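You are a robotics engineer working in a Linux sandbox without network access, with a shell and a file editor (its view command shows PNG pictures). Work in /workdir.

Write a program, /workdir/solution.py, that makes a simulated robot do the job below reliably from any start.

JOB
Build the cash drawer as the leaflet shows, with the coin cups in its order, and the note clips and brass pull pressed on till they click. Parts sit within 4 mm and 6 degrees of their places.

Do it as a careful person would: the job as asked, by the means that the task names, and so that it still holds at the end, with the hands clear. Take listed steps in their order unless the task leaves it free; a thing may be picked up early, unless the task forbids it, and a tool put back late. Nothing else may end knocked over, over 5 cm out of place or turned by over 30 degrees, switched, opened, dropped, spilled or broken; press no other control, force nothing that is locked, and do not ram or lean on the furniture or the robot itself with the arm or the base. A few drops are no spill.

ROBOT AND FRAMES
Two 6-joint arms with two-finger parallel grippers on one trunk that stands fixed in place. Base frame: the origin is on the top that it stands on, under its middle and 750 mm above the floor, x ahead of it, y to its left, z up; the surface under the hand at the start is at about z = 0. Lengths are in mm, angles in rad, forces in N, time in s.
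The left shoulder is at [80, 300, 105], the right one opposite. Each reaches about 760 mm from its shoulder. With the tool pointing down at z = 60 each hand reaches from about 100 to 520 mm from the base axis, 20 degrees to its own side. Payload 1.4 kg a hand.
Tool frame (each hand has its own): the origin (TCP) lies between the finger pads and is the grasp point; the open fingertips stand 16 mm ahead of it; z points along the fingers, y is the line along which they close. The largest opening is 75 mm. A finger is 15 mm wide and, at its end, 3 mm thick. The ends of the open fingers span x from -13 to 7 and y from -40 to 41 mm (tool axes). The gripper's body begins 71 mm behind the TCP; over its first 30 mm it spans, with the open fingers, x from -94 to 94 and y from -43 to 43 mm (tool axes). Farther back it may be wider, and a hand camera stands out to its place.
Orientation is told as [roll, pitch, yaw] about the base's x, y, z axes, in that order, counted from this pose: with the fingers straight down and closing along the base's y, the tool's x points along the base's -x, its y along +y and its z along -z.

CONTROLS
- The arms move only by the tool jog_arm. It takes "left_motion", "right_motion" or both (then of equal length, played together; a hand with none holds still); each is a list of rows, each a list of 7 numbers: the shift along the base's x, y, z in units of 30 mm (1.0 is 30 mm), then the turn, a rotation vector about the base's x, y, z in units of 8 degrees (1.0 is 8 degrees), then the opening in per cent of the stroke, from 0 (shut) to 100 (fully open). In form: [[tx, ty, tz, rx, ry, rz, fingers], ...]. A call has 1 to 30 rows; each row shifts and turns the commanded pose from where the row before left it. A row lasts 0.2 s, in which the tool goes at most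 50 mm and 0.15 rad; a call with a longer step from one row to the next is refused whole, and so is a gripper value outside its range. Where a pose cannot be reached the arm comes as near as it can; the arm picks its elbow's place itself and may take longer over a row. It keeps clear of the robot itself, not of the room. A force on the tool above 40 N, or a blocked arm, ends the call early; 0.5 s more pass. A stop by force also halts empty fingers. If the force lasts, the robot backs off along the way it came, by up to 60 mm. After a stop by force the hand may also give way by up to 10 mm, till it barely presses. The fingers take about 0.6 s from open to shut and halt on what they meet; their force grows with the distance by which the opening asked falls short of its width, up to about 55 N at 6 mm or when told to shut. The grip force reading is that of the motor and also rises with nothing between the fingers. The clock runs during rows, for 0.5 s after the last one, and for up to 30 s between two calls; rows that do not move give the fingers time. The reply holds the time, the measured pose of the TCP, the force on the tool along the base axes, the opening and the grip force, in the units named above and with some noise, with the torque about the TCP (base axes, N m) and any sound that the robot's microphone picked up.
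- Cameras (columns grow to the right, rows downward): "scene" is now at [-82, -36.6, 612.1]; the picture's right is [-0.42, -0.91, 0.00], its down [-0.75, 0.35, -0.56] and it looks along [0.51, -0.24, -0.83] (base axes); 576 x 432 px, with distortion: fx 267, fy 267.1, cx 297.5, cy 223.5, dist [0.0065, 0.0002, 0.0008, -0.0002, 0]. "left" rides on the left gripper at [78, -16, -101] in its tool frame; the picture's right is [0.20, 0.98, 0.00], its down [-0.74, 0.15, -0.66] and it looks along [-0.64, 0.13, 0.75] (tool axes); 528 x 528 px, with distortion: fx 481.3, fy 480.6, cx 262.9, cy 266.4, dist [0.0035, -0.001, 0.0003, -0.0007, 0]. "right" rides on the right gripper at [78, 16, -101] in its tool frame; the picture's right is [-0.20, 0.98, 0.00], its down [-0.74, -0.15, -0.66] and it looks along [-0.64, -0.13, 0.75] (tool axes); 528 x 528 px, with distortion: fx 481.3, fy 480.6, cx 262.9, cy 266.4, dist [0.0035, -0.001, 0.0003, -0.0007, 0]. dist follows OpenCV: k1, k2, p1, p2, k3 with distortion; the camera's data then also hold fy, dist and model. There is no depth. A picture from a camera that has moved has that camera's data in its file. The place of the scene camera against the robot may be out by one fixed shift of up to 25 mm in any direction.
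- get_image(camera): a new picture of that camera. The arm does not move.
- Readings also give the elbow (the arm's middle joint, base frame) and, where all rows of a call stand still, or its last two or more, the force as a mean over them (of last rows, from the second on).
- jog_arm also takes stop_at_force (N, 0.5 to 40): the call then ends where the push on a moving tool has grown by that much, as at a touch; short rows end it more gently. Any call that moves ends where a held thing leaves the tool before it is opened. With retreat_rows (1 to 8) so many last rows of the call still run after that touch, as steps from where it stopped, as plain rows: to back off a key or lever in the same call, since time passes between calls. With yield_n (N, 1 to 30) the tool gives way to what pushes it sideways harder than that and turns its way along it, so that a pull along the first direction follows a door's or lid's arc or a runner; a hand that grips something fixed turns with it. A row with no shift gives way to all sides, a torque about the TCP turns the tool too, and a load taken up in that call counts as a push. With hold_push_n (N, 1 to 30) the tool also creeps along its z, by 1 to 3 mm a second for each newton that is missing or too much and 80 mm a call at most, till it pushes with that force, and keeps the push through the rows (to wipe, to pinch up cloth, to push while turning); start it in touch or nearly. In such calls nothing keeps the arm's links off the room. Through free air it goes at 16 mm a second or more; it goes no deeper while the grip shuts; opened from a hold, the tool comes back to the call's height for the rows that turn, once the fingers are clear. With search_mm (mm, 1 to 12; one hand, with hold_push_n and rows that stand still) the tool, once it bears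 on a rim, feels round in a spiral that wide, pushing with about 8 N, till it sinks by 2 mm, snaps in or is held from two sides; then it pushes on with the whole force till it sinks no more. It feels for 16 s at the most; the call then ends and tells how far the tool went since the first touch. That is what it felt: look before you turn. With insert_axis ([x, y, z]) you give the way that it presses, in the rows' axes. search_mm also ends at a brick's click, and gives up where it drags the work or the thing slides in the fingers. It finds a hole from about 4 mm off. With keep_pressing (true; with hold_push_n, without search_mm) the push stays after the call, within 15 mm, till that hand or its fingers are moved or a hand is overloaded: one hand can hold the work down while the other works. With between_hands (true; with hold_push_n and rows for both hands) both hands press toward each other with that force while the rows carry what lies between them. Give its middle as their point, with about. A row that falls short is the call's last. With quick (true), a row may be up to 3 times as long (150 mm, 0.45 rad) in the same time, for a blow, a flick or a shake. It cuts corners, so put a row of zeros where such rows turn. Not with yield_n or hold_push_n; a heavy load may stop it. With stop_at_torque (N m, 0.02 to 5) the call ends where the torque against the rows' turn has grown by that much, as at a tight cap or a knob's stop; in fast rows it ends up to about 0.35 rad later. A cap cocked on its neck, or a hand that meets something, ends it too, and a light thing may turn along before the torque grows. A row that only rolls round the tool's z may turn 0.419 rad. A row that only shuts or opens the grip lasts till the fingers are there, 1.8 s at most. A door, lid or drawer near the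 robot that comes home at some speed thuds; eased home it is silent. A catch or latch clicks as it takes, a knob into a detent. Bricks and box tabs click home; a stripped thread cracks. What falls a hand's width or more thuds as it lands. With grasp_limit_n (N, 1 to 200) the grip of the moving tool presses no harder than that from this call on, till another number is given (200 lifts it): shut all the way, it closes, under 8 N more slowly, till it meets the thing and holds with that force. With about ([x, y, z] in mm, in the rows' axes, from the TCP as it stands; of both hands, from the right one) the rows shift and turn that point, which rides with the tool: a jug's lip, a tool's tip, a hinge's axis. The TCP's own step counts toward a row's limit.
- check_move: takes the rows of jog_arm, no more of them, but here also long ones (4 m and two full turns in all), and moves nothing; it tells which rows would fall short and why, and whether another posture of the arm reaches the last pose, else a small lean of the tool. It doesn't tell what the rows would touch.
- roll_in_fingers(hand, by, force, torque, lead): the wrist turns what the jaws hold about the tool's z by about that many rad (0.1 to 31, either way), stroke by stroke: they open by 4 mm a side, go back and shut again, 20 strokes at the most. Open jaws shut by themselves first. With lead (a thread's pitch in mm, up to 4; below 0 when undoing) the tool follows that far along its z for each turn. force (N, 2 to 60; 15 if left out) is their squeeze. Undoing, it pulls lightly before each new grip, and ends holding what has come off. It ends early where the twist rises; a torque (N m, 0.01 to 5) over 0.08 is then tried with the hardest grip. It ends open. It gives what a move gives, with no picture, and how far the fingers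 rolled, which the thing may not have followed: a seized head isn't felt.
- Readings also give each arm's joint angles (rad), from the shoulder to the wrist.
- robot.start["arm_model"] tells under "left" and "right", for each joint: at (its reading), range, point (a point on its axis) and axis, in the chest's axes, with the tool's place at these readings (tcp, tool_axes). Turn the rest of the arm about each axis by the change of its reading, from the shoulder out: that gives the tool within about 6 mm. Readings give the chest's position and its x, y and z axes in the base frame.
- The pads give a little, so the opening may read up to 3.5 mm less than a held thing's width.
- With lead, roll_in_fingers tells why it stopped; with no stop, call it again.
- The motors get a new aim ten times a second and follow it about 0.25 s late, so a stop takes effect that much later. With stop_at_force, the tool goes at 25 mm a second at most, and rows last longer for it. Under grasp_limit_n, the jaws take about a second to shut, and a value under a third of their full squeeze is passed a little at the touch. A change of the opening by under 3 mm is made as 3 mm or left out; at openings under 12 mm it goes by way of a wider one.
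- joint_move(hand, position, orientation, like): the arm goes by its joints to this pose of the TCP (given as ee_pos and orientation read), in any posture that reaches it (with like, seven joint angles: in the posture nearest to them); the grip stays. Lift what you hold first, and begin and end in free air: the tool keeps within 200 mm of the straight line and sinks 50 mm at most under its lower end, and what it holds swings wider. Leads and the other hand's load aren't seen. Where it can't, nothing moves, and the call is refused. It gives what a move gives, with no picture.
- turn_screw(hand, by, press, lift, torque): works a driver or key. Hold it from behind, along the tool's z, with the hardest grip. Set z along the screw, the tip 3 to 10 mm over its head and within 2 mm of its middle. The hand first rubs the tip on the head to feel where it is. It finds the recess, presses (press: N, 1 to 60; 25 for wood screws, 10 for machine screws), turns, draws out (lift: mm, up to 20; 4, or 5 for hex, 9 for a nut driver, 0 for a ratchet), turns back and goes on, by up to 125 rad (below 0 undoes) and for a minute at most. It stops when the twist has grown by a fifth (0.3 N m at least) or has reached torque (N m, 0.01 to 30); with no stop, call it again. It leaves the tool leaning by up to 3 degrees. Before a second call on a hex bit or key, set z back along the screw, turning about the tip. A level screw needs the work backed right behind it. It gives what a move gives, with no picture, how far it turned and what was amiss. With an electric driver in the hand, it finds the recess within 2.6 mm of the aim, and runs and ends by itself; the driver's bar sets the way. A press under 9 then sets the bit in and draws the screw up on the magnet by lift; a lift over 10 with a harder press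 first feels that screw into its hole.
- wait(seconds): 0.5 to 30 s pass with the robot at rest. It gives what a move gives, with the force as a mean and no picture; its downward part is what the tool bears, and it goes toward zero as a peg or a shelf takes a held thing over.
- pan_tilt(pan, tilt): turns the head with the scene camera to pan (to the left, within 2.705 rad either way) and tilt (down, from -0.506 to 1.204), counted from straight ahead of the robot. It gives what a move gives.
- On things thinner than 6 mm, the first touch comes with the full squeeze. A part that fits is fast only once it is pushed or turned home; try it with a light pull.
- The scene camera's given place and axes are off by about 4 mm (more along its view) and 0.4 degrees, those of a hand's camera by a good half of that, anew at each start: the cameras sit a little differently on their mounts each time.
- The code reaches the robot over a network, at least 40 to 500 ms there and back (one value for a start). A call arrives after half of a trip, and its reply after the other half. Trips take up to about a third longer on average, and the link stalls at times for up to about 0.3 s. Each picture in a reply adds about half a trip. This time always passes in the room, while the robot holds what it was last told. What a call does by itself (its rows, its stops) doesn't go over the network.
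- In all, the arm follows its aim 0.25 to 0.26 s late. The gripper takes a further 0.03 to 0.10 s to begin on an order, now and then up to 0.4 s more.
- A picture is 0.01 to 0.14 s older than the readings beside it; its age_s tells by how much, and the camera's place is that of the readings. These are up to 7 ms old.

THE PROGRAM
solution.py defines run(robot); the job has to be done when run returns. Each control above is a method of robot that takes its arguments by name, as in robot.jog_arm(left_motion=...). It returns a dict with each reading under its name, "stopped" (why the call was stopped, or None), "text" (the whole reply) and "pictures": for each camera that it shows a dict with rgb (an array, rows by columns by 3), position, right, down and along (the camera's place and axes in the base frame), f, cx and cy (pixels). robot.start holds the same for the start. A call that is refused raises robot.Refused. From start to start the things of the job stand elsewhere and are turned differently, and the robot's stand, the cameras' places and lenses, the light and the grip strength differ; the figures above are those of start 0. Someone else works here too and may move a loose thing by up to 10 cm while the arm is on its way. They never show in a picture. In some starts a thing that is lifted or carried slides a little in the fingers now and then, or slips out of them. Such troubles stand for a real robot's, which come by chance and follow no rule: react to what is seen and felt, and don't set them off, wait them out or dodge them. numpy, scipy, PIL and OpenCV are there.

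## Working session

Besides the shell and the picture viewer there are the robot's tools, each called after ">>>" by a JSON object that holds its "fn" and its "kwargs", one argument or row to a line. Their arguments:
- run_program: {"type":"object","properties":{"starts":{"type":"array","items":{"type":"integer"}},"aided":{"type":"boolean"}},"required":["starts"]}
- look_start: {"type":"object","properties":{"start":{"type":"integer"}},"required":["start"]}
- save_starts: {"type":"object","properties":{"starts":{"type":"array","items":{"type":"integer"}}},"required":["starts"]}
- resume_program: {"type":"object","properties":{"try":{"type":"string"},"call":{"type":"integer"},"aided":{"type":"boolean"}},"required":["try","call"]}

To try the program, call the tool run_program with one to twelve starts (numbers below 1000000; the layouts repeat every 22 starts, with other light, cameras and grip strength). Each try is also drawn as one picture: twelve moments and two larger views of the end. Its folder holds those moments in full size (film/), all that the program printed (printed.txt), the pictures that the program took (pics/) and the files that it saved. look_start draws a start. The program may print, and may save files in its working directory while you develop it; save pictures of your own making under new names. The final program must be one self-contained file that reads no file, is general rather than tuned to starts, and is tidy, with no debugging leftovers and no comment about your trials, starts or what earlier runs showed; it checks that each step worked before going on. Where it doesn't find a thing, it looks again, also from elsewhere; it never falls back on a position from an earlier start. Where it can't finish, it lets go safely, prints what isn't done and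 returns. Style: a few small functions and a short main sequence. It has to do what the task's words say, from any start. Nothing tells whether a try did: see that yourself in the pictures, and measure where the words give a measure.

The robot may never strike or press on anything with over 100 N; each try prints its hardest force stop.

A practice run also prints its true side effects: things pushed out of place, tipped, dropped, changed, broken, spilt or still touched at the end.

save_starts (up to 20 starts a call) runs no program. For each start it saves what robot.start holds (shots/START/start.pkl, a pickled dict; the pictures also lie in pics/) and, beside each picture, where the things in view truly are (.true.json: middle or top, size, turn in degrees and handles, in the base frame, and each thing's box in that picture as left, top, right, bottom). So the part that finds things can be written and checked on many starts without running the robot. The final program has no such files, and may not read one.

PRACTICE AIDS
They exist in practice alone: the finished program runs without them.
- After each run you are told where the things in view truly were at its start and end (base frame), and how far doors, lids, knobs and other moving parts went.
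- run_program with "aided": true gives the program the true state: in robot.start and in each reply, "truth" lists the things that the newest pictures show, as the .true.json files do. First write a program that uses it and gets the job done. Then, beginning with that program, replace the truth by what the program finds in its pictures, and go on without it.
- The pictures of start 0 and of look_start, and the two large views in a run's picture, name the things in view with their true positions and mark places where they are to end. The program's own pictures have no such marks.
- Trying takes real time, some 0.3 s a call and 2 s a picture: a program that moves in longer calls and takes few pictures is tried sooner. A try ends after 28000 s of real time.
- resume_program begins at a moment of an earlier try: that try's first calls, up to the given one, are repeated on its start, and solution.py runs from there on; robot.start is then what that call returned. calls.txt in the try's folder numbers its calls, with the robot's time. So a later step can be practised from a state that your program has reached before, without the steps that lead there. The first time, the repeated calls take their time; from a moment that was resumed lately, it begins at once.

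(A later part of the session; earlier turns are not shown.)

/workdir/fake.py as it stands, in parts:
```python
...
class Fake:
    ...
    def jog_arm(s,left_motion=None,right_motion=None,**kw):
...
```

View /workdir/runs/058_start449/film.png

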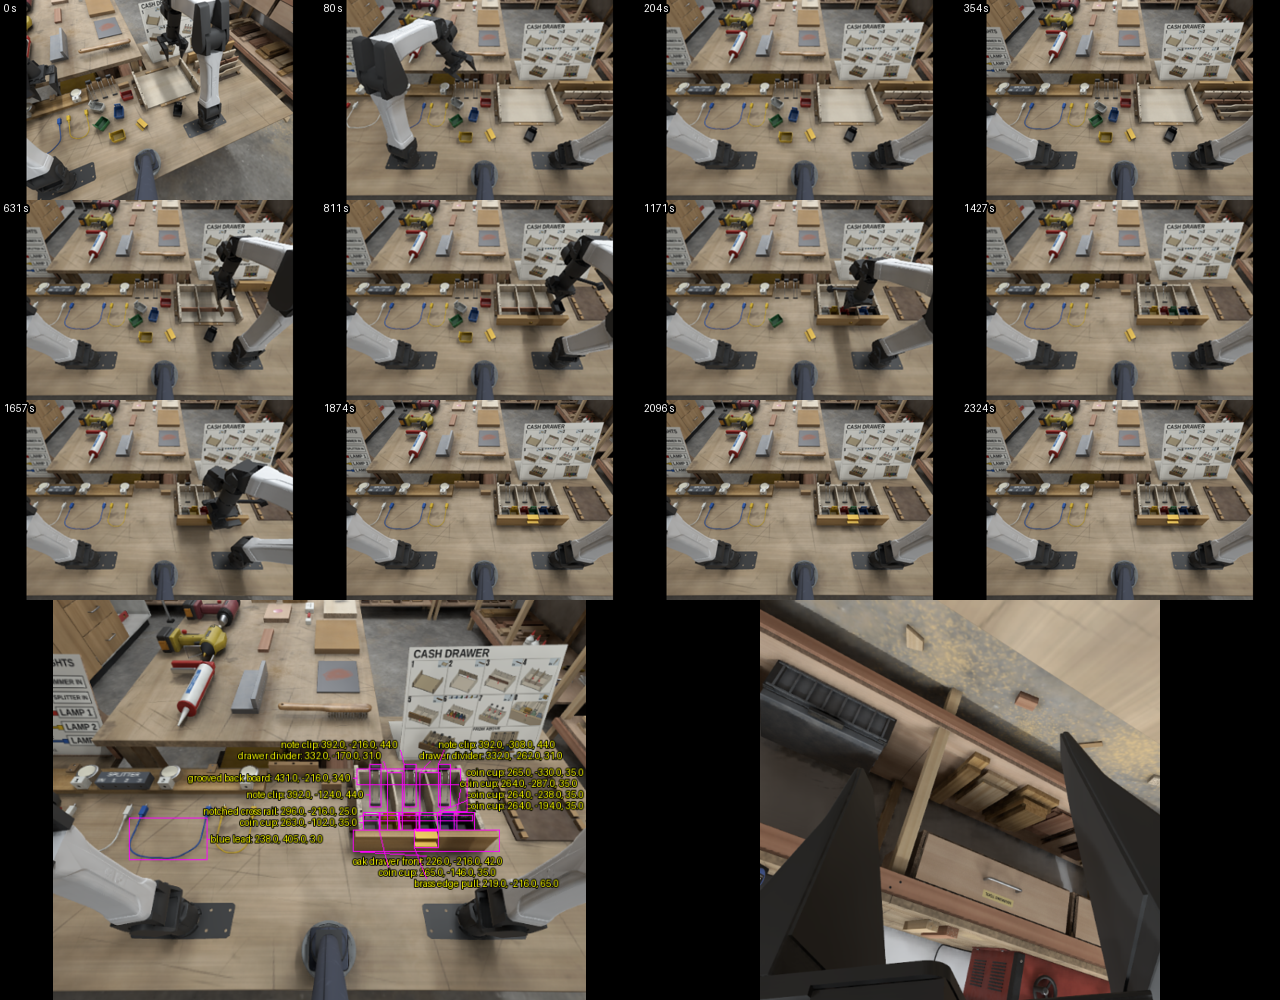

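```bash
cd /workdir; cat dev.py; cat lg.sh; awk '$2>1480 && $2<1800' runs/058_start449/calls.txt | awk '{printf "%s:%s:%s ", $1,$2,substr($4,1,3)}'; echo; head -5 runs/058_start449/calls.txt; ls runs/058_start449/pics | tail -150 | grep png | tr '\n' ' '
```

```text
"""development wrapper: logging, checkpoints, truth"""
import os
os.environ.setdefault('OPENBLAS_NUM_THREADS','1')
import sys,pickle,time,io,copy,numpy as np,cv2
import sol
from sol import *
np.set_printoptions(precision=2,suppress=True,linewidth=200)
REG={id(v):k for k,v in vars(sol).items() if k.isupper() and isinstance(v,(Kind,Shape))}
REG.update({id(g):'%s.grasps[%d]'%(k,i) for k,v in vars(sol).items() if k.isupper() and hasattr(v,'grasps') for i,g in enumerate(v.grasps)})
REG.update({id(v.shape):k+'.shape' for k,v in vars(sol).items() if k.isupper() and hasattr(v,'grasps')})
T0,CAP=time.time(),5400
class TimeUp(BaseException): pass
class Proxy:
    def __init__(s,robot,n=0): s._r=robot; s.start=robot.start; s.Refused=robot.Refused; s.n=n; s.truth=robot.start.get('truth'); s.t=0; s.pic=None
    def __getattr__(s,k):
        f=getattr(s._r,k)
        def g(**kw):
            if time.time()-T0>CAP or os.path.exists('/workdir/stop') or os.path.exists('stop'): raise TimeUp()
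            try: r=f(**kw)
            except s.Refused as e: print('   REFUSED',k,s.n,e); s.n+=1; raise
            s.n+=1
            if isinstance(r,dict):
                if r.get('truth'): s.truth=r['truth']; s.truthn=s.n if k=='get_image' else 0
                s.t=r.get('time_s',s.t)
                if k=='get_image': s.pic=r['pictures'][kw['camera']]; s.picn=s.n; s.cam=kw['camera']
                elif k in('jog_arm','joint_move'):
                    extra=[l for l in r['text'].split('\n') if l and not l.startswith(('left_','right_','left j','right j','chest','head','time_s'))]
                    if extra: print('   [%d] %s'%(s.n,' / '.join(extra)[:300]))
            return r
        return g
View.__getstate__=lambda s:{**vars(s),'maps':{}}
class P(pickle.Pickler):
    def persistent_id(s,o):
        if isinstance(o,Proxy) or type(o).__name__=='R': return 'robot'
        return REG.get(id(o))
def dump(o,f):
    with open(f,'wb') as h: P(h).dump(o)
def load(f,robot=None):
    class U(pickle.Unpickler):
        def persistent_load(s,k): return robot if k=='robot' else eval(k,vars(sol))
    return U(open(f,'rb')).load()
def overlay(view,bodies=None,scale=1):
    im=cv2.resize(view.rgb,None,fx=scale,fy=scale,interpolation=cv2.INTER_CUBIC)
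    m=cv2.resize(view.open,None,fx=scale,fy=scale,interpolation=cv2.INTER_NEAREST)==0; im[m]=im[m]//2+[40,0,0]
    bodies=bodies or [n for n,_ in view.scene if isinstance(n,Body) and n.known]
    if bodies:
        o=view.outline(bodies,piece=8)
        for uv,t,w,b in zip(o.pixels,o.along,o.weight,o.body):
            p,q=[tuple(np.round(((uv+k*t*.55+.5)*scale-.5)*16).astype(int)) for k in(-1,1)]
            cv2.line(im,p,q,(0,255,0) if bodies[b].sure else (255,0,255),1,cv2.LINE_AA,4)
    return im if view.size[0]!=view.size[1] else im[::-1,::-1]
S=SimpleNamespace(world=None,quiet=False)
_fit,_snap=sol.fit,World.snap
def snap(self,arm=None):
    v=_snap(self,arm); r=self.robot
    if isinstance(r,Proxy):
        pic=dict(r.pic); pic['rgb']=cv2.imencode('.png',pic['rgb'])[1]; v.n=r.n
        keep,self.overview=self.overview,None; dump((self,arm,pic),'v%04d.pkl'%r.n); self.overview=keep
    return v
def fit(view,bodies,*a,**k):
    t=time.time(); before=view.camera.pose; loc={b:b.local for b in bodies}; out=_fit(view,bodies,*a,**k)
    d=to_twist(inv(before)@view.camera.pose); n=getattr(view,'n',0)
    def moved(b):
        e=to_twist(inv(loc[b])@b.local); return '' if norm(e[:3])<.5 and norm(e[3:])<.01 else ' d%.1f/%.1f'%(norm(e[:3]),np.degrees(norm(e[3:])))
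    if not S.quiet: print('  fit %d cam %.1fmm %.2fdeg %.1fs '%(n,norm(d[:3]),np.degrees(norm(d[3:])),time.time()-t)+', '.join('%s %.2f/%d%s'%(b.name[:7],s,w,moved(b)) for b,(s,w) in out.items() if w>1))
    if n and S.quiet!=2: cv2.imwrite('o%04d.jpg'%n,overlay(view)[...,::-1],[1,92])
    return out
sol.fit=fit; World.snap=snap
def replay(f):
    """world and view as they were when the picture was taken"""
    class R:
        def get_image(s,camera): return {'pictures':{camera:pic}}
    w,arm,pic=load(f,R()); pic['rgb']=cv2.imdecode(pic['rgb'],1)
    return w,arm,_snap(w,arm)
def checkpoint(w,tag,extra=None):
    dump((w,extra),'ck%04d.pkl'%w.robot.n); print('CHECKPOINT',tag,w.robot.n,'t=%.0f'%w.robot.t)
def resume(robot,run,n):
    w,e=load('/workdir/runs/%s/ck%04d.pkl'%(run,n),Proxy(robot,n)); S.world=w
    return w,e
def show(T):
    return '(%.1f %.1f %.1f | %.2f %.2f %.2f)'%(*T[:3,3],*Rotation.from_matrix(T[:3,:3]).as_euler('xyz',degrees=True))
def calib(a):
    x=a.kalman.x; print(' ',a.side,'b',x[a.shift],'d',np.degrees(x[a.offset]),'k',x[a.scale]*100,'mount',x[a.camera.slots]*[1,1,1,57,57,57])
def truth_pose(t):
    T=pose(*t['centre'],yaw=t['yaw']+90); n=t['name']
    if 'cup' in n: return T@pose(z=-27)
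    if 'clip' in n: return T@pose(39,0,17.5)
    if 'pull' in n: return T@pose(6.2,0,7)
    if 'divider' in n: return T@pose(yaw=-90)
    return T
def seed(w,things):
    """places from the truth"""
    by=lambda k:[t for t in things if k in t['name']]
    d=min(by('divider'),key=lambda t:t['centre'][0])['centre']; cx,cy=d[0]+69,d[1]+345
    w.jig.lay(pose(cx,cy),[.01,.01,.01,0,0,0]); w.case.lay(pose(cx,cy),[.1,.1,.01,0,0,.02],w.jig); w.rack.lay(pose(cx+21,cy-345),[3,3,.01,0,0,.5]); w.holder.lay(pose(cx+127,cy+315),[3,3,.01,0,0,.5])
    w.leaflet.lay(pose(cx+180,cy-240),[1,1,0,0,0,1])
    for b,t in zip(w.boards,by('back')+by('rail')+by('divider')+by('front')):
        b.lay(truth_pose(t),[.7,2,.1,.1,1,.3],w.rack if abs(t['centre'][1]-cy+345)<10 and t['centre'][0]>cx-100 else None)
    for b,t in list(zip(w.cups,by('cup')))+list(zip(w.clips,by('clip')))+list(zip([w.pull],by('pull'))):
        T=truth_pose(t)
        if b.kind is CLIP and t['centre'][2]<16: T=pose(*t['centre'],yaw=t['yaw']+90)@pose(roll=90)@pose(39,0,17.5)
        b.lay(T,[4,4,.3,.3,.3,4])
    for b in w.bodies: b.sure=b.known

LOG=[]
_follow=Arm.follow
def follow(a,way,speed=40,force=np.zeros(3),still=1,free=False):
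    q0=a.q
    try: out=_follow(a,way,speed,force,still,free)
    except Trouble: print('FOLLOW FAILED from',q0,'to',way[-1],'at',a.q,'cmd',a.command,show(a.pose)); raise
    return out
Arm.follow=follow
def wrap(name,before=None,after=None):
    f=getattr(sol,name)
    def g(*a,**k):
        if before: before(*a,**k)
        out=f(*a,**k)
        if after: after(out,*a,**k)
        return out
    setattr(sol,name,g); globals()[name]=g
def off(w,p): return show(inv(w.case.pose@p.goal)@p.pose) if p.goal is not None else ''
def at(w): return '[%d]'%w.robot.n if isinstance(w.robot,Proxy) else ''
KEY={'back board':'back','cross rail':'rail','oak front':'front','brass pull':'pull','note clip':'clip','divider':'divider'}
def err(w,p):
    '''truth minus estimate, from the newest picture'''
    r=w.robot
    if not getattr(r,'truth',None) or getattr(r,'truthn',0)!=r.n: return ''
    ts=[t for t in r.truth if KEY.get(p.name,'cup') in t['name']]
    if not ts: return 'T none'
    t=min(ts,key=lambda t:norm(t['centre']-p.middle)); yaw=np.degrees(np.arctan2(p.pose[1,0],p.pose[0,0]))-(0 if p.kind is DIVIDER else 90)
    return 'T(%.1f %.1f %.1f|%.0f t%d) C(%.1f %.1f)'%(*(t['centre']-p.middle),(t['yaw']-yaw+90)%180-90,t['tilt'],w.case.pose[0,3]-339,(w.case.pose[1,3]+40)%50-25)
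def timed(name,say):
    f=getattr(sol,name)
    def g(*a,**k):
        t=time.time(); out=f(*a,**k); print(say(out,*a,**k),'%.0fs'%(time.time()-t)); return out
    setattr(sol,name,g); globals()[name]=g
def tilt(T): return np.degrees(np.arccos(np.clip(-T[2,2],-1,1)))
timed('next_leg',lambda l,w,p,aside=False:'LEG %s %s %s grasp %d w%d c%.1f tilt %.0f skew %d -> %s'%(p.name,'ASIDE'*aside,l.arm.side,l.grasp.number,l.grasp.width,l.grasp.cost,tilt(p.pose@l.grasp.pose),[s is l.skew for s in SKEWS].index(True),'PASS '*len(l.passes)+('home tilt %.0f'%tilt(w.case.pose@p.goal@l.grasp.pose) if l.place is None else show(l.place))))
wrap('look_at_load',None,lambda o,w,a:print('   in hand',at(w),show(a.load.local@a.grasp.pose),'off',off(w,a.load),err(w,a.load)))
wrap('hold',lambda a,p,g:print(' hold',at(a),'width',a.width,show(inv(p.pose@g.pose)@a.pose)))
wrap('work_in',None,lambda o,w,a,u=0:print('   WORKED to %.1f'%o,at(w),off(w,a.load)))
wrap('step_down',None,lambda o,w,a,s,d=9:print('   step',at(w),s,'top %.1f'%o[2],off(w,a.load),'F %.0f %.0f %.0f'%tuple(a.force),err(w,a.load)))
wrap('wedge_in',None,lambda o,w,a:print('   wedged',at(w),off(w,a.load),'F %.0f %.0f %.0f'%tuple(a.force)))
wrap('peck',lambda w,a,s,h:print('   peck',at(w),s))
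wrap('come_over',None,lambda o,w,a,p,t:print('   over',at(w),err(w,p)))
wrap('find',lambda w,p:print('find',p.name,at(w)),lambda o,w,p:print('FOUND',p.name,at(w),show(p.pose)))
wrap('calibrate',None,lambda o,w,a:calib(a))
wrap('locate',lambda w,p:print('locate',p.name,at(w)),lambda o,w,p:print('LOCATED',p.name,at(w),show(p.pose)))
wrap('confirm',None,lambda o,w,p:o or print(' NOT CONFIRMED',p.name,at(w)))
wrap('examine',lambda w,p,x,e:print(' examine',x,at(w)))
import traceback
wrap('recover',lambda w,p:(isinstance(sys.exc_info()[1],(Trouble,type(None))) or traceback.print_exc(file=sys.stdout),print('RECOVER',at(w),[(a.side,a.width,bool(a.load)) for a in w.arms]),dump((w,None),'tr%04d.pkl'%w.robot.n)))
wrap('pass_over',lambda w,a,o:print('PASS',at(w)),lambda r,w,a,o:print('PASSED',at(w),a.q,a.other.q))
wrap('meeting',None,lambda q,w,a,T,g,c=None:c or print('  meeting grasp %d %s'%([x is g for x in a.load.kind.grasps].index(True),q)))
wrap('read_leaflet',None,lambda o,w:(setattr(w,'read',True),print('LEAFLET',[c.colour for c in sorted(w.cups,key=lambda c:-c.goal[1,3])],at(w))))
wrap('has_moved',None,lambda o,w,v,p:o and print('HAS MOVED',p.name,at(w)))
wrap('get_ready',None,lambda o,w:checkpoint(w,'ready'))
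wrap('advance',None,lambda o,w,p:p.fitted and checkpoint(w,'FITTED '+p.name))
wrap('fit_in',lambda w,a:setattr(S,'p',a.load),lambda o,w,a:print(' PLACED',at(w),S.p.sure,S.p.clicked,off(w,S.p),'%.1f'%norm(astray(w,S.p)).max(),err(w,S.p)))
_wp=sol.weigh_poses
def weigh_poses(w,v,p,*a):
    q=S.quiet; S.quiet=2
    try: tr=_wp(w,v,p,*a)
    finally: S.quiet=q
    if tr and not q:
        second=max([x.score for x in tr if apart(p,x.pose,tr[0].pose)>10],default=0)
        print('  weigh %d %.2f/%d score %d rival %d'%(getattr(v,'n',0),tr[0].share,tr[0].weight,tr[0].score,second),show(tr[0].pose),'' if looks_right(w,v,p,tr[0].pose) else 'COLOUR')
    return tr
sol.weigh_poses=weigh_poses
_tb=sol.try_board
def try_board(*a):
    q=S.quiet; S.quiet=2
    try: t=_tb(*a)
    finally: S.quiet=q
    if t.score>8*len(a[1]) and not q: print('  board %d views %.2f/%d score %d'%(len(a[1]),t.share,t.weight,t.score),show(t.pose))
    return t
sol.try_board=try_board
wrap('examine_board',lambda w,p,x,e:print(' examine board',x,at(w)))
_tp=sol.try_pose
def try_pose(*a,**k):
    q=S.quiet; S.quiet=2
    try: return _tp(*a,**k)
    finally: S.quiet=q
sol.try_pose=try_pose
_push=Arm.push
def push(a,force=0):
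    _push(a,force)
    if force: print('   press',at(a),force,off(S.world,a.load) if a.load else show(a.pose),'F',a.force)
Arm.push=push
_travel=World.travel
def travel(w,a,goal,**k):
    try: return _travel(w,a,goal,**k)
    except Trouble as e:
        print('TRAVEL FAILED',e,at(w),a.side,a.q,show(a.pose),'->',goal,show(a.forward(goal)),'room',w.room(a,np.array([a.q,goal])))
        if isinstance(w.robot,Proxy): dump((w,a,goal),'travel%d.pkl'%w.robot.n)
        raise
World.travel=travel
_init=World.__init__
def init(w,r): _init(w,r); S.world=w
World.__init__=init
def main(robot):
    import traceback
    out=sys.stdout; sys.stdout=open('log.txt','w',buffering=1); t0=time.time()
    try:
        if os.path.exists('/workdir/from.txt'):
            r,f=[l.split() for l in open('/workdir/from.txt') if l.split()[0].split('start')[1]==os.getcwd().split('start')[1].split('_')[0]][0]; robot=Proxy(robot,int(f[2:])); w,_=load('/workdir/runs/%s/%s.pkl'%(r,f),robot); S.world=w
            sol.World=lambda r:(setattr(sol,'World',World),w)[1]; sol.get_ready=lambda w:f[:2]=='tr' and sol.recover(w,[p for p in w.parts if not p.fitted][0])
            for b in w.bodies: b.patience=26
            if hasattr(w,'read'): sol.read_leaflet=lambda w:0
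        else: robot=Proxy(robot)
        if os.path.exists('/workdir/hook.py'): exec(open('/workdir/hook.py').read(),globals())
        sol.run(robot)
    except TimeUp: print('TIME UP')
    except Exception: traceback.print_exc(file=sys.stdout)
    print('END t=%.0f calls=%d real=%.0f cpu=%.0f mem=%d'%(robot.t,robot.n,time.time()-t0,time.process_time(),__import__('resource').getrusage(0).ru_maxrss/1024))
    sys.stdout=out; print(''.join(open('log.txt').readlines()[-2:]))
# usage: lg.sh RUN [pattern-to-drop]
grep -v "^  fit\|^$\|^locate\|   in hand\|\] aim \|   press \|^ hold\|CHECKPOINT\|${2:-zzzz}" runs/$1/log.txt | cut -c1-${3:-150}
656:1481.7:jog 657:1483.4:jog 658:1484.3:joi 659:1485.5:pan 660:1485.7:get 661:1493.9:jog 662:1497.3:jog 663:1497.5:get 664:1500.2:jog 665:1500.4:get 666:1502.4:jog 667:1504.6:jog 668:1505.7:jog 669:1507.2:jog 670:1509.2:jog 671:1509.4:get 672:1517.0:jog 673:1519.2:jog 674:1520.6:jog 675:1520.9:get 676:1523.7:jog 677:1523.9:get 678:1525.8:jog 679:1527.0:jog 680:1528.1:jog 681:1530.2:jog 682:1532.3:jog 683:1532.5:get 684:1535.2:jog 685:1535.4:get 686:1538.2:jog 687:1539.6:jog 688:1540.7:jog 689:1541.8:jog 690:1544.3:jog 691:1546.2:jog 692:1546.5:get 693:1548.9:jog 694:1550.4:jog 695:1552.0:jog 696:1553.5:jog 697:1555.0:jog 698:1556.5:jog 699:1558.2:jog 700:1560.5:jog 701:1563.5:jog 702:1565.0:jog 703:1565.2:get 704:1571.2:jog 705:1572.1:joi 706:1573.4:pan 707:1573.6:get 708:1584.1:jog 709:1586.9:jog 710:1587.1:get 711:1589.6:jog 712:1589.8:get 713:1591.6:jog 714:1593.8:jog 715:1595.3:jog 716:1597.4:jog 717:1597.7:get 718:1604.5:jog 719:1606.4:jog 720:1606.7:get 721:1610.2:jog 722:1610.5:get 723:1612.7:jog 724:1613.9:jog 725:1615.0:jog 726:1617.4:jog 727:1619.5:jog 728:1621.8:jog 729:1622.0:get 730:1625.0:jog 731:1625.4:get 732:1628.0:jog 733:1629.6:jog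 734:1631.1:jog 735:1632.6:jog 736:1634.1:jog 737:1635.6:jog 738:1637.1:jog 739:1638.7:jog 740:1640.6:jog 741:1643.5:jog 742:1645.1:jog 743:1646.6:jog 744:1648.0:jog 745:1649.5:jog 746:1652.4:jog 747:1654.0:jog 748:1655.2:jog 749:1656.7:jog 750:1658.0:jog 751:1660.3:jog 752:1661.8:jog 753:1663.1:jog 754:1664.5:jog 755:1665.8:jog 756:1668.1:jog 757:1669.7:jog 758:1671.0:jog 759:1672.3:jog 760:1673.6:jog 761:1675.9:jog 762:1677.4:jog 763:1678.7:jog 764:1680.1:jog 765:1681.5:jog 766:1683.8:jog 767:1685.4:jog 768:1686.7:jog 769:1688.1:jog 770:1689.4:jog 771:1691.8:jog 772:1693.3:jog 773:1694.6:jog 774:1696.0:jog 775:1697.3:jog 776:1699.7:jog 777:1701.3:jog 778:1702.6:jog 779:1704.0:jog 780:1705.3:jog 781:1707.9:jog 782:1709.4:jog 783:1710.7:jog 784:1712.1:jog 785:1713.4:jog 786:1715.7:jog 787:1717.3:jog 788:1718.6:jog 789:1719.9:jog 790:1721.2:jog 791:1723.6:jog 792:1725.3:jog 793:1726.6:jog 794:1728.0:jog 795:1729.3:jog 796:1731.7:jog 797:1733.2:jog 798:1734.6:jog 799:1735.9:jog 800:1737.3:jog 801:1739.7:jog 802:1741.2:jog 803:1742.6:jog 804:1744.0:jog 805:1745.3:jog 806:1747.7:jog 807:1749.2:jog 808:1750.5:jog 809:1751.8:jog 810:1753.2:jog 811:1755.5:jog 812:1757.0:jog 813:1758.4:jog 814:1759.8:jog 815:1761.1:jog 816:1763.5:jog 817:1765.0:jog 818:1766.4:jog 819:1767.7:jog 820:1769.0:jog 821:1771.4:jog 822:1772.9:jog 823:1774.2:jog 824:1775.8:jog 825:1777.2:jog 826:1779.4:jog 827:1780.9:jog 828:1782.2:jog 829:1783.6:jog 830:1784.9:jog 831:1787.2:jog 832:1787.4:get 833:1795.0:jog 834:1795.9:joi 835:1797.2:pan 836:1797.4:get 
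1 2.1 s jog_arm
2 4.2 s jog_arm
3 9.2 s jog_arm
4 10.1 s joint_move
5 15.1 s jog_arm
559_right.png 563_scene.png 566_right.png 568_right.png 574_right.png 578_right.png 580_right.png 590_right.png 592_right.png 598_right.png 602_scene.png 605_right.png 607_right.png 617_right.png 620_right.png 622_right.png 627_right.png 637_right.png 641_scene.png 644_right.png 646_right.png 654_right.png 657_right.png 659_right.png 664_right.png 675_right.png 680_scene.png 682_left.png 684_left.png 692_left.png 695_left.png 701_left.png 706_scene.png 709_right.png 711_right.png 717_right.png 721_right.png 723_right.png 729_right.png 731_right.png 738_right.png 750_right.png 754_scene.png 757_right.png 759_right.png 764_right.png 767_right.png 769_right.png 776_right.png 778_right.png 881_right.png 885_scene.png 887_right.png 889_right.png 894_right.png 897_right.png 899_right.png 907_right.png 921_right.png 925_scene.png 927_right.png 929_right.png 934_right.png 937_right.png 939_right.png 946_right.png 960_right.png 964_scene.png 966_right.png 968_right.png 973_right.png 976_right.png 978_right.png 983_right.png 997_right.png 
```

```bash
cd /workdir; cat src/e_world.py; grep -rhoi "[^.;|]*\b\(click\|snap\|pop\)[^.;|]*" runs/055_start*/log.txt | sed 's/[0-9.]\+/N/g' | sort | uniq -c | sort -rn | head -20 | cut -c1-200
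```

```text
# ---------------------------------------------------------------- the workplace

CUP_COLOURS = 'red', 'green', 'blue', 'yellow', 'black', 'white'
CUP_ROW = 113.5, 70.5, 21.5, -21.5, -70.5, -113.5
PARKED = np.array([-1.75, 0.0, 1.55, 1.1, 1.57])


def self_gap(gap):
    """What a gap between a hand and the robot's body is worth: the robot may refuse the last 17 mm."""
    return np.maximum(gap - 17, gap / 4)


class Body(Node):
    """A thing on the table. `known`: it has a place; `sure`: that place can guide a camera."""

    def __init__(self, kalman, name, kind, colour, goal):
        super().__init__(kalman)
        self.name, self.kind, self.shape, self.colour, self.goal = name, kind, kind.shape, colour, goal
        self.known = self.sure = self.clicked = self.fitted = False
        self.failed, self.patience = [], 26

    @property
    def middle(self):
        return apply(self.pose, [self.shape.middle])[0]

    def lay(self, T, sigma, parent=None):
        """Puts the body at a pose in the world, with doubts along the world's axes."""
        upright = inv(T) @ pose(*apply(T, [self.shape.middle])[0])
        self.known, self.sure = True, False
        return self.put(inv(parent.pose) @ T if parent else T, spread(sigma, upright), parent)


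class World:
    """The robot, the things and what is known of them."""

    def __init__(self, robot):
        self.robot, self.kalman, self.random = robot, Filter(), np.random.default_rng(0)
        self.arms = left, right = [Arm(robot, side, self.kalman) for side in ('left', 'right')]
        left.other, right.other = right, left
        mast = Node(self.kalman).put(np.eye(4), spread([12, 12, 12, 0, 0, 0]))
        self.head = Node(self.kalman).put(np.eye(4), spread([3, 3, 5, 0.3, 0.3, 0.3]), mast)
        self.bodies, self.planned, self.overview, self.table_colours = [], [], None, {}
        self.jig, self.case, self.leaflet = self.add('jig', JIG), self.add('case', CASE), self.add('leaflet', LEAFLET)
        self.rack, self.holder = self.add('rack', RACK), self.add('clip holder', HOLDER)
        self.boards = [self.add('back board', BACK, goal=pose(93, 0, 34)), self.add('cross rail', RAIL, goal=pose(-42.5, 0, 25)),
                       *(self.add('divider', DIVIDER, goal=pose(-6.5, y, 31)) for y in (46, -46)),
                       self.add('oak front', FRONT, goal=pose(-112.7, 0, 41))]
        self.cups = [self.add(f'{name} cup', CUP, name, pose(-74.5, y, 8)) for name, y in zip(CUP_COLOURS, CUP_ROW)]
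        self.clips = [self.add('note clip', CLIP, 'black', pose(93, y, 60)) for y in (0, 92, -92)]
        self.pull = self.add('brass pull', PULL, 'brass', pose(-112.7, 0, 71))
        self.parts = self.boards + self.cups + self.clips + [self.pull]

    def add(self, name, kind, colour='wood', goal=None):
        self.bodies.append(Body(self.kalman, name, kind, colour, goal))
        return self.bodies[-1]

    def things(self, *but):
        """All that stands in the room besides the arms, as (node, shape) pairs."""
        around = [(self.jig, BENCHES)] * self.jig.known + self.planned
        return [(body, body.shape) for body in self.bodies if body.known and body not in but] + around + [(ORIGIN, STAND)]

    # ---- seeing

    def snap(self, arm=None):
        """A picture from a hand or from the head, with the robot masked out."""
        name = arm.side if arm else 'scene'
        picture = self.robot.get_image(camera=name)['pictures'][name]
        if arm:
            robot = [(arm, finger_shape(round(arm.width), 1.5))] + arm.other.solids()
        else:
            self.head.base = picture_pose(picture)
            robot = self.arms[0].solids() + self.arms[1].solids()
        robot.append((ORIGIN, STAND))
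        view = View(picture, arm.camera if arm else self.head, [(body, body.shape) for body in self.bodies] + robot)
        for node, shape in robot:
            view.paint(view.open, shape, node.pose, 0)
        view.open = cv2.erode(view.open, np.ones((7, 7)), borderValue=0)
        for holder in self.arms:
            if holder.load:
                load = view.paint(np.zeros_like(view.open), holder.load.shape, holder.load.pose, 1)
                view.open[4:-4, 4:-4] |= cv2.dilate(load, np.ones((15, 15)))[4:-4, 4:-4]
        return view

    def orient(self, view, *but):
        """Corrects the camera by the things whose places are sure; true if the picture bore that out."""
        marks = [body for body in self.bodies if body.sure and body not in but and not isinstance(body.parent, Arm)]
        share, weight = overall(fit(view, marks))
        return weight > 20 and share >= 0.4

    # ---- keeping clear

    def room(self, arm, q, opening=None, but=()):
        """The least gap between the room and the arm with its load, for each set of joint angles.

        If the other arm is among the things left out, it is taken to be parked.
        """
        groups = [finger_shape(round(min(75, arm.width if opening is None else opening))).skin(7), HAND.skin(16)]
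        if arm.load and arm.load not in but:
            groups.append(apply(arm.load.local, arm.load.shape.skin(9)))
        points = apply(arm.forward(q), np.vstack(groups))
        shoulder, elbow, *_ = joints = arm.links(q).swapaxes(0, 1)
        upper = (elbow - shoulder)[:, None]
        along = np.clip(((points - shoulder[:, None]) * upper).sum(-1) / (upper ** 2).sum(-1), -0.4, 1)
        gaps = np.minimum(points[..., 2], self_gap(norm(points - shoulder[:, None] - along[..., None] * upper) - 52)).min(1)
        bones = np.concatenate([np.linspace(a, b, 6, axis=1) for a, b in zip(joints[1:], joints[2:])], axis=1)
        for node, shape in self.things(arm.load, *but) + ([(ORIGIN, arm.other.column)] if arm.other in but else arm.other.solids()):
            T, far = inv(node.pose), 47.0 if node is ORIGIN else 30.0
            near = norm(points.mean(1) - apply(node.pose, [shape.middle])) < shape.radius + 330
            gap = shape.gap(apply(T, bones), far + 45).min(1) - 45
            gap[near] = np.minimum(gap[near], shape.gap(apply(T, points[near]), far).min(1))
            gaps = np.minimum(gaps, self_gap(gap) if node is ORIGIN else gap)
        return gaps

    def is_clear(self, arm, way):
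        """Whether a way keeps its distance from everything, as far as its ends allow."""
        counts = np.ceil(norm(np.diff(way, axis=0)) / 0.06).astype(int)
        path = np.vstack([way[:1]] + [np.linspace(a, b, n + 1)[1:] for a, b, n in zip(way, way[1:], counts)])
        gone = np.r_[0, np.cumsum(norm(np.diff(path, axis=0)))]
        ends = self.room(arm, path[[0, -1]])
        due = np.minimum(ends - 2, ends * 0.6 - 1)[:, None] + np.maximum(0, np.array([gone, gone[-1] - gone]) - 0.5) * 25
        due = np.minimum(18, due.min(0))
        return all((self.room(arm, path[k::3]) >= due[k::3]).all() for k in range(min(3, len(path))))

    def ways(self, arm, goal):
        """Ways to joint angles that pass over all loose things, from the straightest to ever wider ones."""
        ends = np.array([arm.q, goal])
        tools = arm.forward(ends)
        lowest = apply(tools, np.r_[[[0, 0, 16]], apply(arm.load.local, arm.load.shape.corners) if arm.load else np.zeros((0, 3))])
        least = tools[:, 2, 3] + np.maximum(0, 76 - lowest[..., 2].min(1)) * (norm(tools[0, :2, 3] - tools[1, :2, 3]) > 25)
        raised = np.tile(tools, (6, 1, 1, 1))
        raised[..., 2, 3] = np.maximum(least, least.max() + np.array([[-1000], [0], [25], [55], [90], [130]]))
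        raised = arm.solve(raised, ends, lever=30)[0]
        for up, over in raised if arm.load in self.boards else []:
            arc = np.linspace(up, over, 7)
            line = arm.forward(arc)
            line[:, :3, 3] = np.linspace(line[0, :3, 3], line[-1, :3, 3], len(line))
            yield np.vstack([arm.q, arm.solve(line, arc, lever=30)[0], goal])
        for up, over in raised:
            yield np.array([arm.q, up, over, goal])
        for k in range(150):
            up, over = raised[self.random.integers(len(raised))]
            via = (up + over) / 2 + self.random.normal(size=6) * [0.5, 0.7, 0.7, 0.7, 0.3, 0.8] * (0.3 + k / 100)
            yield np.array([arm.q, up, np.clip(via, *(arm.limits + [0.05, -0.05]).T), over, goal])

    def travel(self, arm, goal, alone=True):
        """Moves an arm to joint angles without touching anything, after the other arm has made way."""
        if alone and not arm.other.load:
            self.park(arm.other)
        for way in self.ways(arm, goal):
            if self.is_clear(arm, way):
                return arm.follow(way[1:], 36 if arm.load else 44, free=True)
        raise Trouble(f'no free way for the {arm.side} arm')

    def is_parked(self, arm):
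        return norm(arm.q[:3] - PARKED[:3]) < 0.2

    def park(self, *arms):
        for arm in arms or self.arms:
            if not self.is_parked(arm):
                q = np.r_[PARKED, np.clip(arm.q[5], -1.5, 1.5)]
                self.travel(arm, q, alone=False)
                arm.anchor(q)

    def look_from_above(self, pan=0.0):
        """Takes the arms out of the way and a picture with the head."""
        self.park()
        self.robot.pan_tilt(pan=pan, tilt=0.95)
        self.overview = self.snap()
        if self.jig.sure:
            self.orient(self.overview)
        return self.overview

    def viewpoints(self, arm, point, distance, but, room):
        """Joint angles from which a hand's camera sees a point, and what it costs to go there."""
        sight = np.array([78 - 0.48 * distance, 0, 0.88 * distance - 101])
        tools = np.array([pose(*point, yaw=yaw) @ pose(roll=roll, pitch=pitch) @ TOOL_DOWN @ pose(*-sight)
                          for yaw in range(0, 360, 20) for pitch in (-30, -15, 0, 15) for roll in (-20, 0, 20)])
        q, miss = arm.solve(tools)
        q, tools = q[miss < 6], tools[miss < 6]
        if not len(q):
            return q, np.zeros(0)
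        lines = np.linspace(apply(tools, [arm.mount[:3, 3]])[:, 0], point, 20, axis=1)[:, :-1]
        seen = np.min([shape.gap(apply(inv(node.pose), lines)).min(1) for node, shape in self.things(*but)], 0)
        good = (self.room(arm, q, 75, but=[arm.other]) > room) & (tools[:, 2, 3] > 92)
        return q[good], (norm((q - arm.q) * [1, 1, 1, 1, 1, 0.5]) + np.maximum(0, 15 - seen) / 6)[good]

    def look(self, arms, point, distance=210, but=(), avoid=(), room=18, facing=np.zeros(3)):
        """Takes a picture of a point with the hand that comes to it best: away from viewpoints to avoid, and along a line to face."""
        options = []
        for arm in arms:
            for factor in 1, 1.25, 1.6:
                q, cost = self.viewpoints(arm, point, distance * factor, but, room)
                eyes = apply(arm.forward(q), [arm.mount[:3, 3]])[:, 0]
                cost += sum(np.maximum(0, 6 - norm(eyes - eye) / 25) for eye in avoid) + 4 * (factor - 1)
                cost -= 16 * np.abs((eyes - point) @ facing) / norm(eyes - point)
                options += [(c, arm, angles) for c, angles in zip(cost + self.is_parked(arm), q)]
        if not options:
            raise Trouble('no hand can see the place')
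        _, arm, q = min(options, key=lambda option: option[0])
        self.travel(arm, q)
        if arm.grip < 100:
            arm.open(75)
        return self.snap(arm)
     40    [N] heard: snap
      4    [N] heard: snap / stops so far: N, the hardest at N N
```

```bash
cd /workdir; cat mont.py | head -20; python - <<'E'
import cv2,numpy as np,glob
fs=['757_right','759_right','764_right','767_right','769_right','776_right','778_right','881_right','887_right','889_right','894_right','897_right']
ims=[]
for f in fs:
    im=cv2.imread(f'runs/058_start449/pics/{f}.png')[::-1,::-1].copy(); im=cv2.resize(im,(400,400)); cv2.putText(im,f,(5,20),0,.6,(0,255,255),2); ims.append(im)
cv2.imwrite('tmp/m.png',np.vstack([np.hstack(ims[i:i+4]) for i in (0,4,8)]))
E
cat runs/058_start449/pics/778_right.json | head -c 900
```

```text
import sys,pickle,cv2,numpy as np
def mont(ims,out,cols=4,labels=None,scale=1):
    ims=[cv2.resize(i,None,fx=scale,fy=scale,interpolation=cv2.INTER_CUBIC if scale>1 else cv2.INTER_AREA) if scale!=1 else i for i in ims]
    h=max(i.shape[0] for i in ims);w=max(i.shape[1] for i in ims)
    rows=(len(ims)+cols-1)//cols
    W=np.zeros((rows*h,min(cols,len(ims))*w,3),np.uint8)
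    for k,i in enumerate(ims):
        i=np.ascontiguousarray(i)
        if labels: cv2.putText(i,str(labels[k]),(5,22),0,0.7,(255,255,0),2)
        W[(k//cols)*h:(k//cols)*h+i.shape[0],(k%cols)*w:(k%cols)*w+i.shape[1]]=i
    cv2.imwrite(out,W[:,:,::-1])
if __name__=='__main__':
    log,_=pickle.load(open(sys.argv[1],'rb'))
    ids=eval(sys.argv[2]); ids=[i for i in ids if i<len(log)]
    mont([log[i]['pic']['rgb'][::-1,::-1] for i in ids],'tmp/a.png',cols=int(sys.argv[3]) if len(sys.argv)>3 else 4,labels=ids,scale=float(sys.argv[4]) if len(sys.argv)>4 else 1)
    print(len(log))
{"position": [206.8, -303.0, 165.9], "right": [-0.9805, 0.1958, -0.0191], "down": [0.1119, 0.6352, 0.7642], "along": [0.1617, 0.7471, -0.6447], "f": 481.3, "cx": 262.9, "cy": 266.4, "fy": 480.6, "dist": [0.0035, -0.001, 0.0003, -0.0007, 0], "model": "radial", "age_s": 0.042}
```

View /workdir/tmp/m.png

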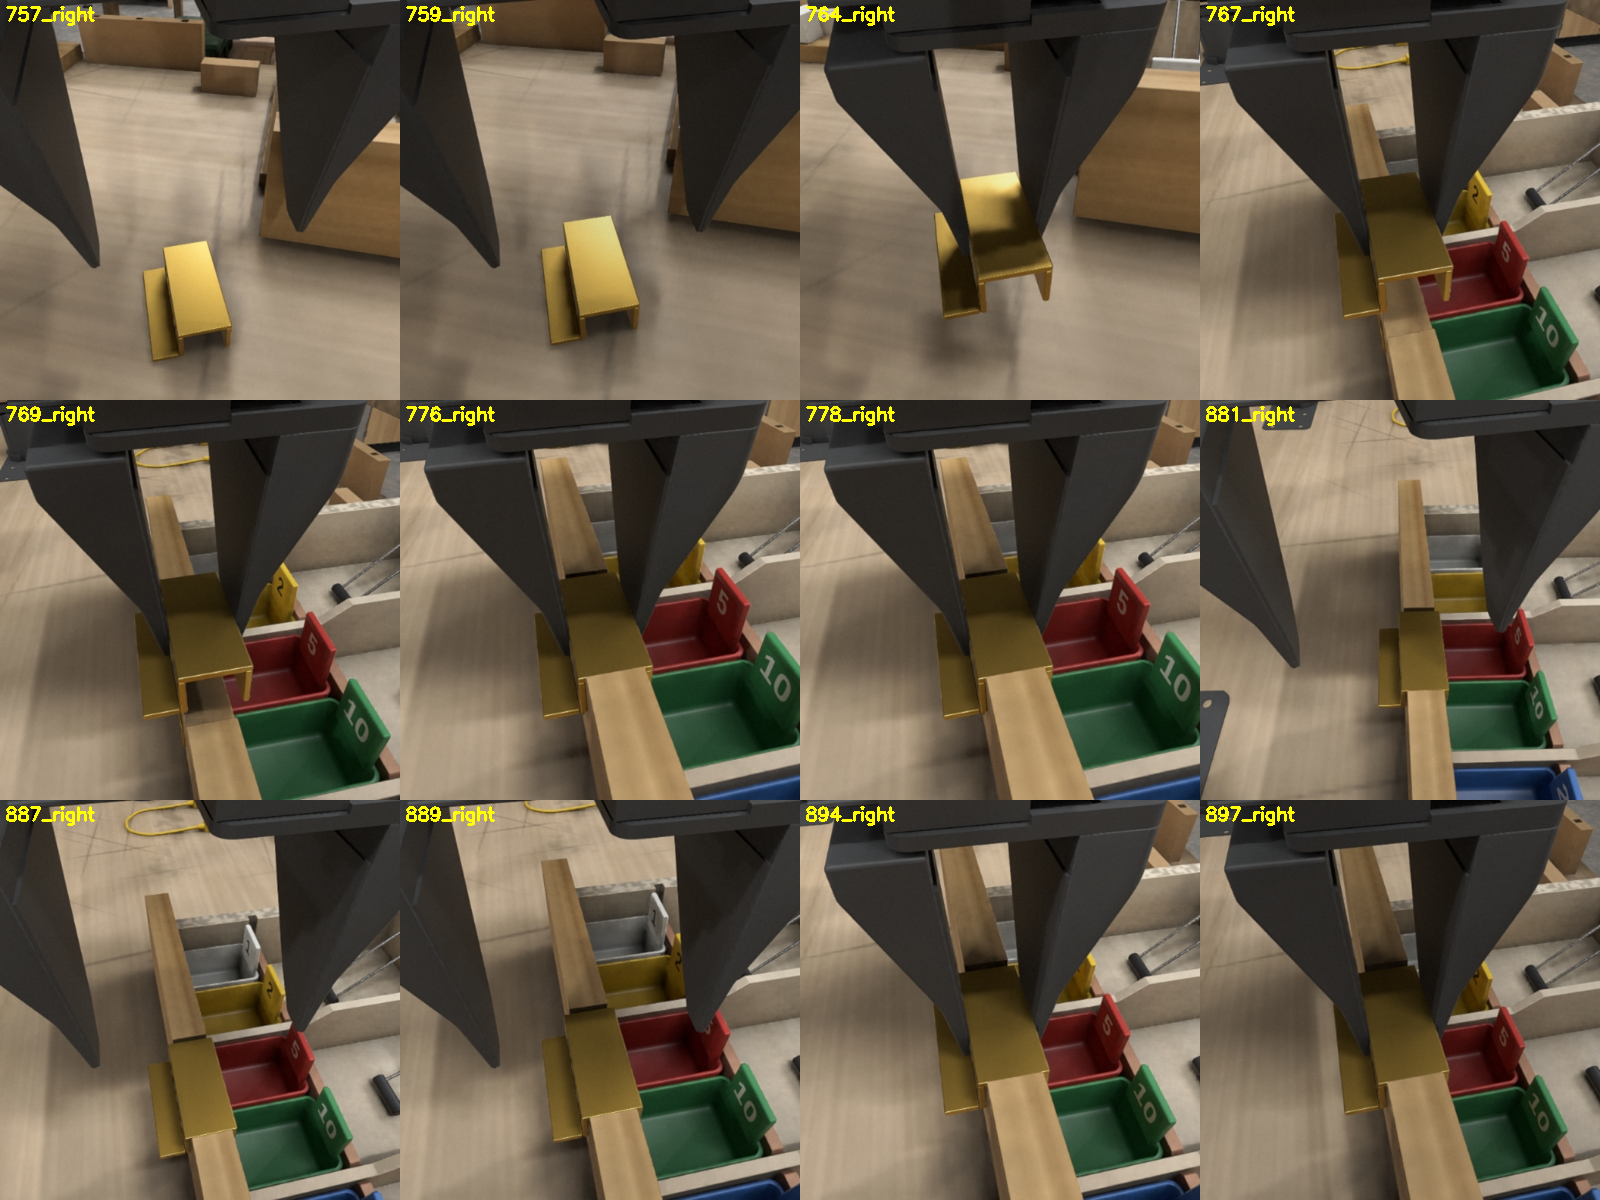

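```bash
cd /workdir; cat > solution.py <<'E'
def run(robot):
    print(robot.start['text'])
    r = robot.jog_arm(right_motion=[[0,0,0,0,0,0,50]]*2)
    print(r['text'])
E
```

```text
(no output)
```

>>> {"fn": "resume_program", "kwargs": {
  "try": "058_start449",
  "call": 742
}}

```text
start 449: the program ran to its end; ended at 1646 s after 1 calls; force stops 0; side effects: none; picture: runs/059_start449/film.png
truly, at the start (base frame, mm): notched cross rail middle [346.0, -560.0, 23.0], turned -90.0 degrees; drawer divider middle [270.0, -560.0, 29.0], turned -90.0 degrees; drawer divider middle [308.0, -560.0, 29.0], turned -90.0 degrees; grooved back board middle [388.0, -560.0, 32.0], turned -90.0 degrees; oak drawer front middle [440.0, -560.0, 41.0], turned -90.0 degrees; coin cup middle [331.0, 141.0, 27.0], turned -34.0 degrees; coin cup middle [151.0, 82.0, 27.0], turned -2.0 degrees; coin cup middle [342.0, -7.0, 27.0], turned -2.0 degrees; coin cup middle [235.0, 136.0, 27.0], turned 40.0 degrees; coin cup middle [262.0, 53.0, 27.0], turned -103.0 degrees; coin cup middle [164.0, -207.0, 27.0], turned -122.0 degrees; note clip middle [426.0, 150.0, 34.0], turned -90.0 degrees; note clip middle [426.0, 100.0, 34.0], turned -90.0 degrees; note clip middle [426.0, 50.0, 34.0], turned -90.0 degrees; brass edge pull middle [167.0, -25.0, 9.0], turned -155.0 degrees; yellow plug middle [331.0, 280.0, 7.0], turned -90.0 degrees
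truly, at the end (base frame, mm): notched cross rail middle [296.0, -216.0, 25.0], turned -90.0 degrees; drawer divider middle [332.0, -262.0, 31.0], turned 0.0 degrees; drawer divider middle [332.0, -170.0, 31.0], turned 0.0 degrees; grooved back board middle [431.0, -216.0, 34.0], turned -90.0 degrees; oak drawer front middle [225.0, -216.0, 42.0], turned -90.0 degrees; coin cup middle [263.0, -101.0, 35.0], turned -90.0 degrees; coin cup middle [265.0, -146.0, 35.0], turned -90.0 degrees; coin cup middle [264.0, -194.0, 35.0], turned -90.0 degrees; coin cup middle [264.0, -238.0, 35.0], turned -90.0 degrees; coin cup middle [264.0, -287.0, 35.0], turned -90.0 degrees; coin cup middle [265.0, -330.0, 35.0], turned -90.0 degrees; note clip middle [392.0, -216.0, 44.0], turned -89.0 degrees; note clip middle [392.0, -124.0, 44.0], turned -90.0 degrees; brass edge pull middle [218.0, -216.0, 65.0], turned -90.0 degrees; cash drawer case middle [338.0, -215.0, 30.0], turned -90.0 degrees; blue lead middle [238.0, 405.0, 3.0]
time_s: 1645.1
left_ee_pos: [-49.9, 661.2, 220.8]
left_orientation: [0.492, -0.035, 0.241]
left_wrist_force: [0.2, -0.4, 0.7]
left_mean force: [-0.31, 0.27, -0.04]
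left_moment: [0.01, 0.03, 0.01]
left_grip_width: 75.1
left_finger_force: 0.1
left_joint angles: [-1.751, 0.002, 0.0, 1.55, 1.098, 1.571, -1.499]
left_elbow: [55.9, 320.0, 369.1]
right_ee_pos: [208.1, -226.3, 106.6]
right_orientation: [-0.033, -0.134, 1.59]
right_wrist_force: [2.6, -0.3, 2.8]
right_mean force: [3.42, 0.28, 2.15]
right_moment: [-0.05, 0.04, 0.04]
right_grip_width: 35.1
right_finger_force: 0.0
right_joint angles: [0.588, -0.426, 0.0, 2.215, 1.251, 1.477, -0.995]
right_elbow: [-14.1, -348.8, 345.9]
right joints allow a turn about the tool's z of: [3.491, -1.047]
chest position: [0.1, 0.1, 105.0]
chest axes: [[1.0, 0.0, 0.0], [0.0, 1.0, 0.0], [0.0, 0.0, 1.0]]
head pan, tilt: [-0.002, 0.948]
time_s: 1646.2
left_ee_pos: [-49.9, 661.2, 220.8]
left_orientation: [0.492, -0.035, 0.241]
left_wrist_force: [-0.1, -0.6, 0.0]
left_mean force: [0.12, 0.22, 0.08]
left_moment: [0.01, 0.04, 0.01]
left_grip_width: 75.1
left_finger_force: 0.1
left_joint angles: [-1.751, 0.002, 0.0, 1.55, 1.098, 1.571, -1.499]
left_elbow: [55.9, 320.0, 369.1]
right_ee_pos: [207.7, -226.7, 106.4]
right_orientation: [-0.037, -0.136, 1.59]
right_wrist_force: [2.6, 1.2, 3.0]
right_mean force: [3.25, 1.27, 2.82]
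right_moment: [-0.07, 0.04, 0.0]
right_grip_width: 38.1
right_finger_force: 0.0
right_joint angles: [0.588, -0.431, 0.0, 2.218, 1.25, 1.477, -0.995]
right_elbow: [-15.0, -350.0, 345.2]
right joints allow a turn about the tool's z of: [3.491, -1.047]
chest position: [0.1, 0.1, 105.0]
chest axes: [[1.0, 0.0, 0.0], [0.0, 1.0, 0.0], [0.0, 0.0, 1.0]]
head pan, tilt: [-0.002, 0.948]
```

```bash
cd /workdir; cat > solution.py <<'E'
def run(robot):
    show = lambda t: print('\n'.join(l for l in t.split('\n') if not l.startswith(('left_', 'chest', 'head'))))
    show(robot.start['text'])
    for k in range(3):
        r = robot.jog_arm(right_motion=[[0,0,.3,0,0,0,50]]*2+[[0,0,0,0,0,0,50]]*2)
        show(r['text'])
E
awk '$1>728 && $1<752' runs/058_start449/calls.txt
```

```text
729 1622.0 s get_image
730 1625.0 s jog_arm
731 1625.4 s get_image
732 1628.0 s jog_arm
733 1629.6 s jog_arm
734 1631.1 s jog_arm
735 1632.6 s jog_arm
736 1634.1 s jog_arm
737 1635.6 s jog_arm
738 1637.1 s jog_arm
739 1638.7 s jog_arm
740 1640.6 s jog_arm
741 1643.5 s jog_arm
742 1645.1 s jog_arm
743 1646.6 s jog_arm
744 1648.0 s jog_arm
745 1649.5 s jog_arm
746 1652.4 s jog_arm
747 1654.0 s jog_arm
748 1655.2 s jog_arm
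749 1656.7 s jog_arm
750 1658.0 s jog_arm
751 1660.3 s jog_arm
```

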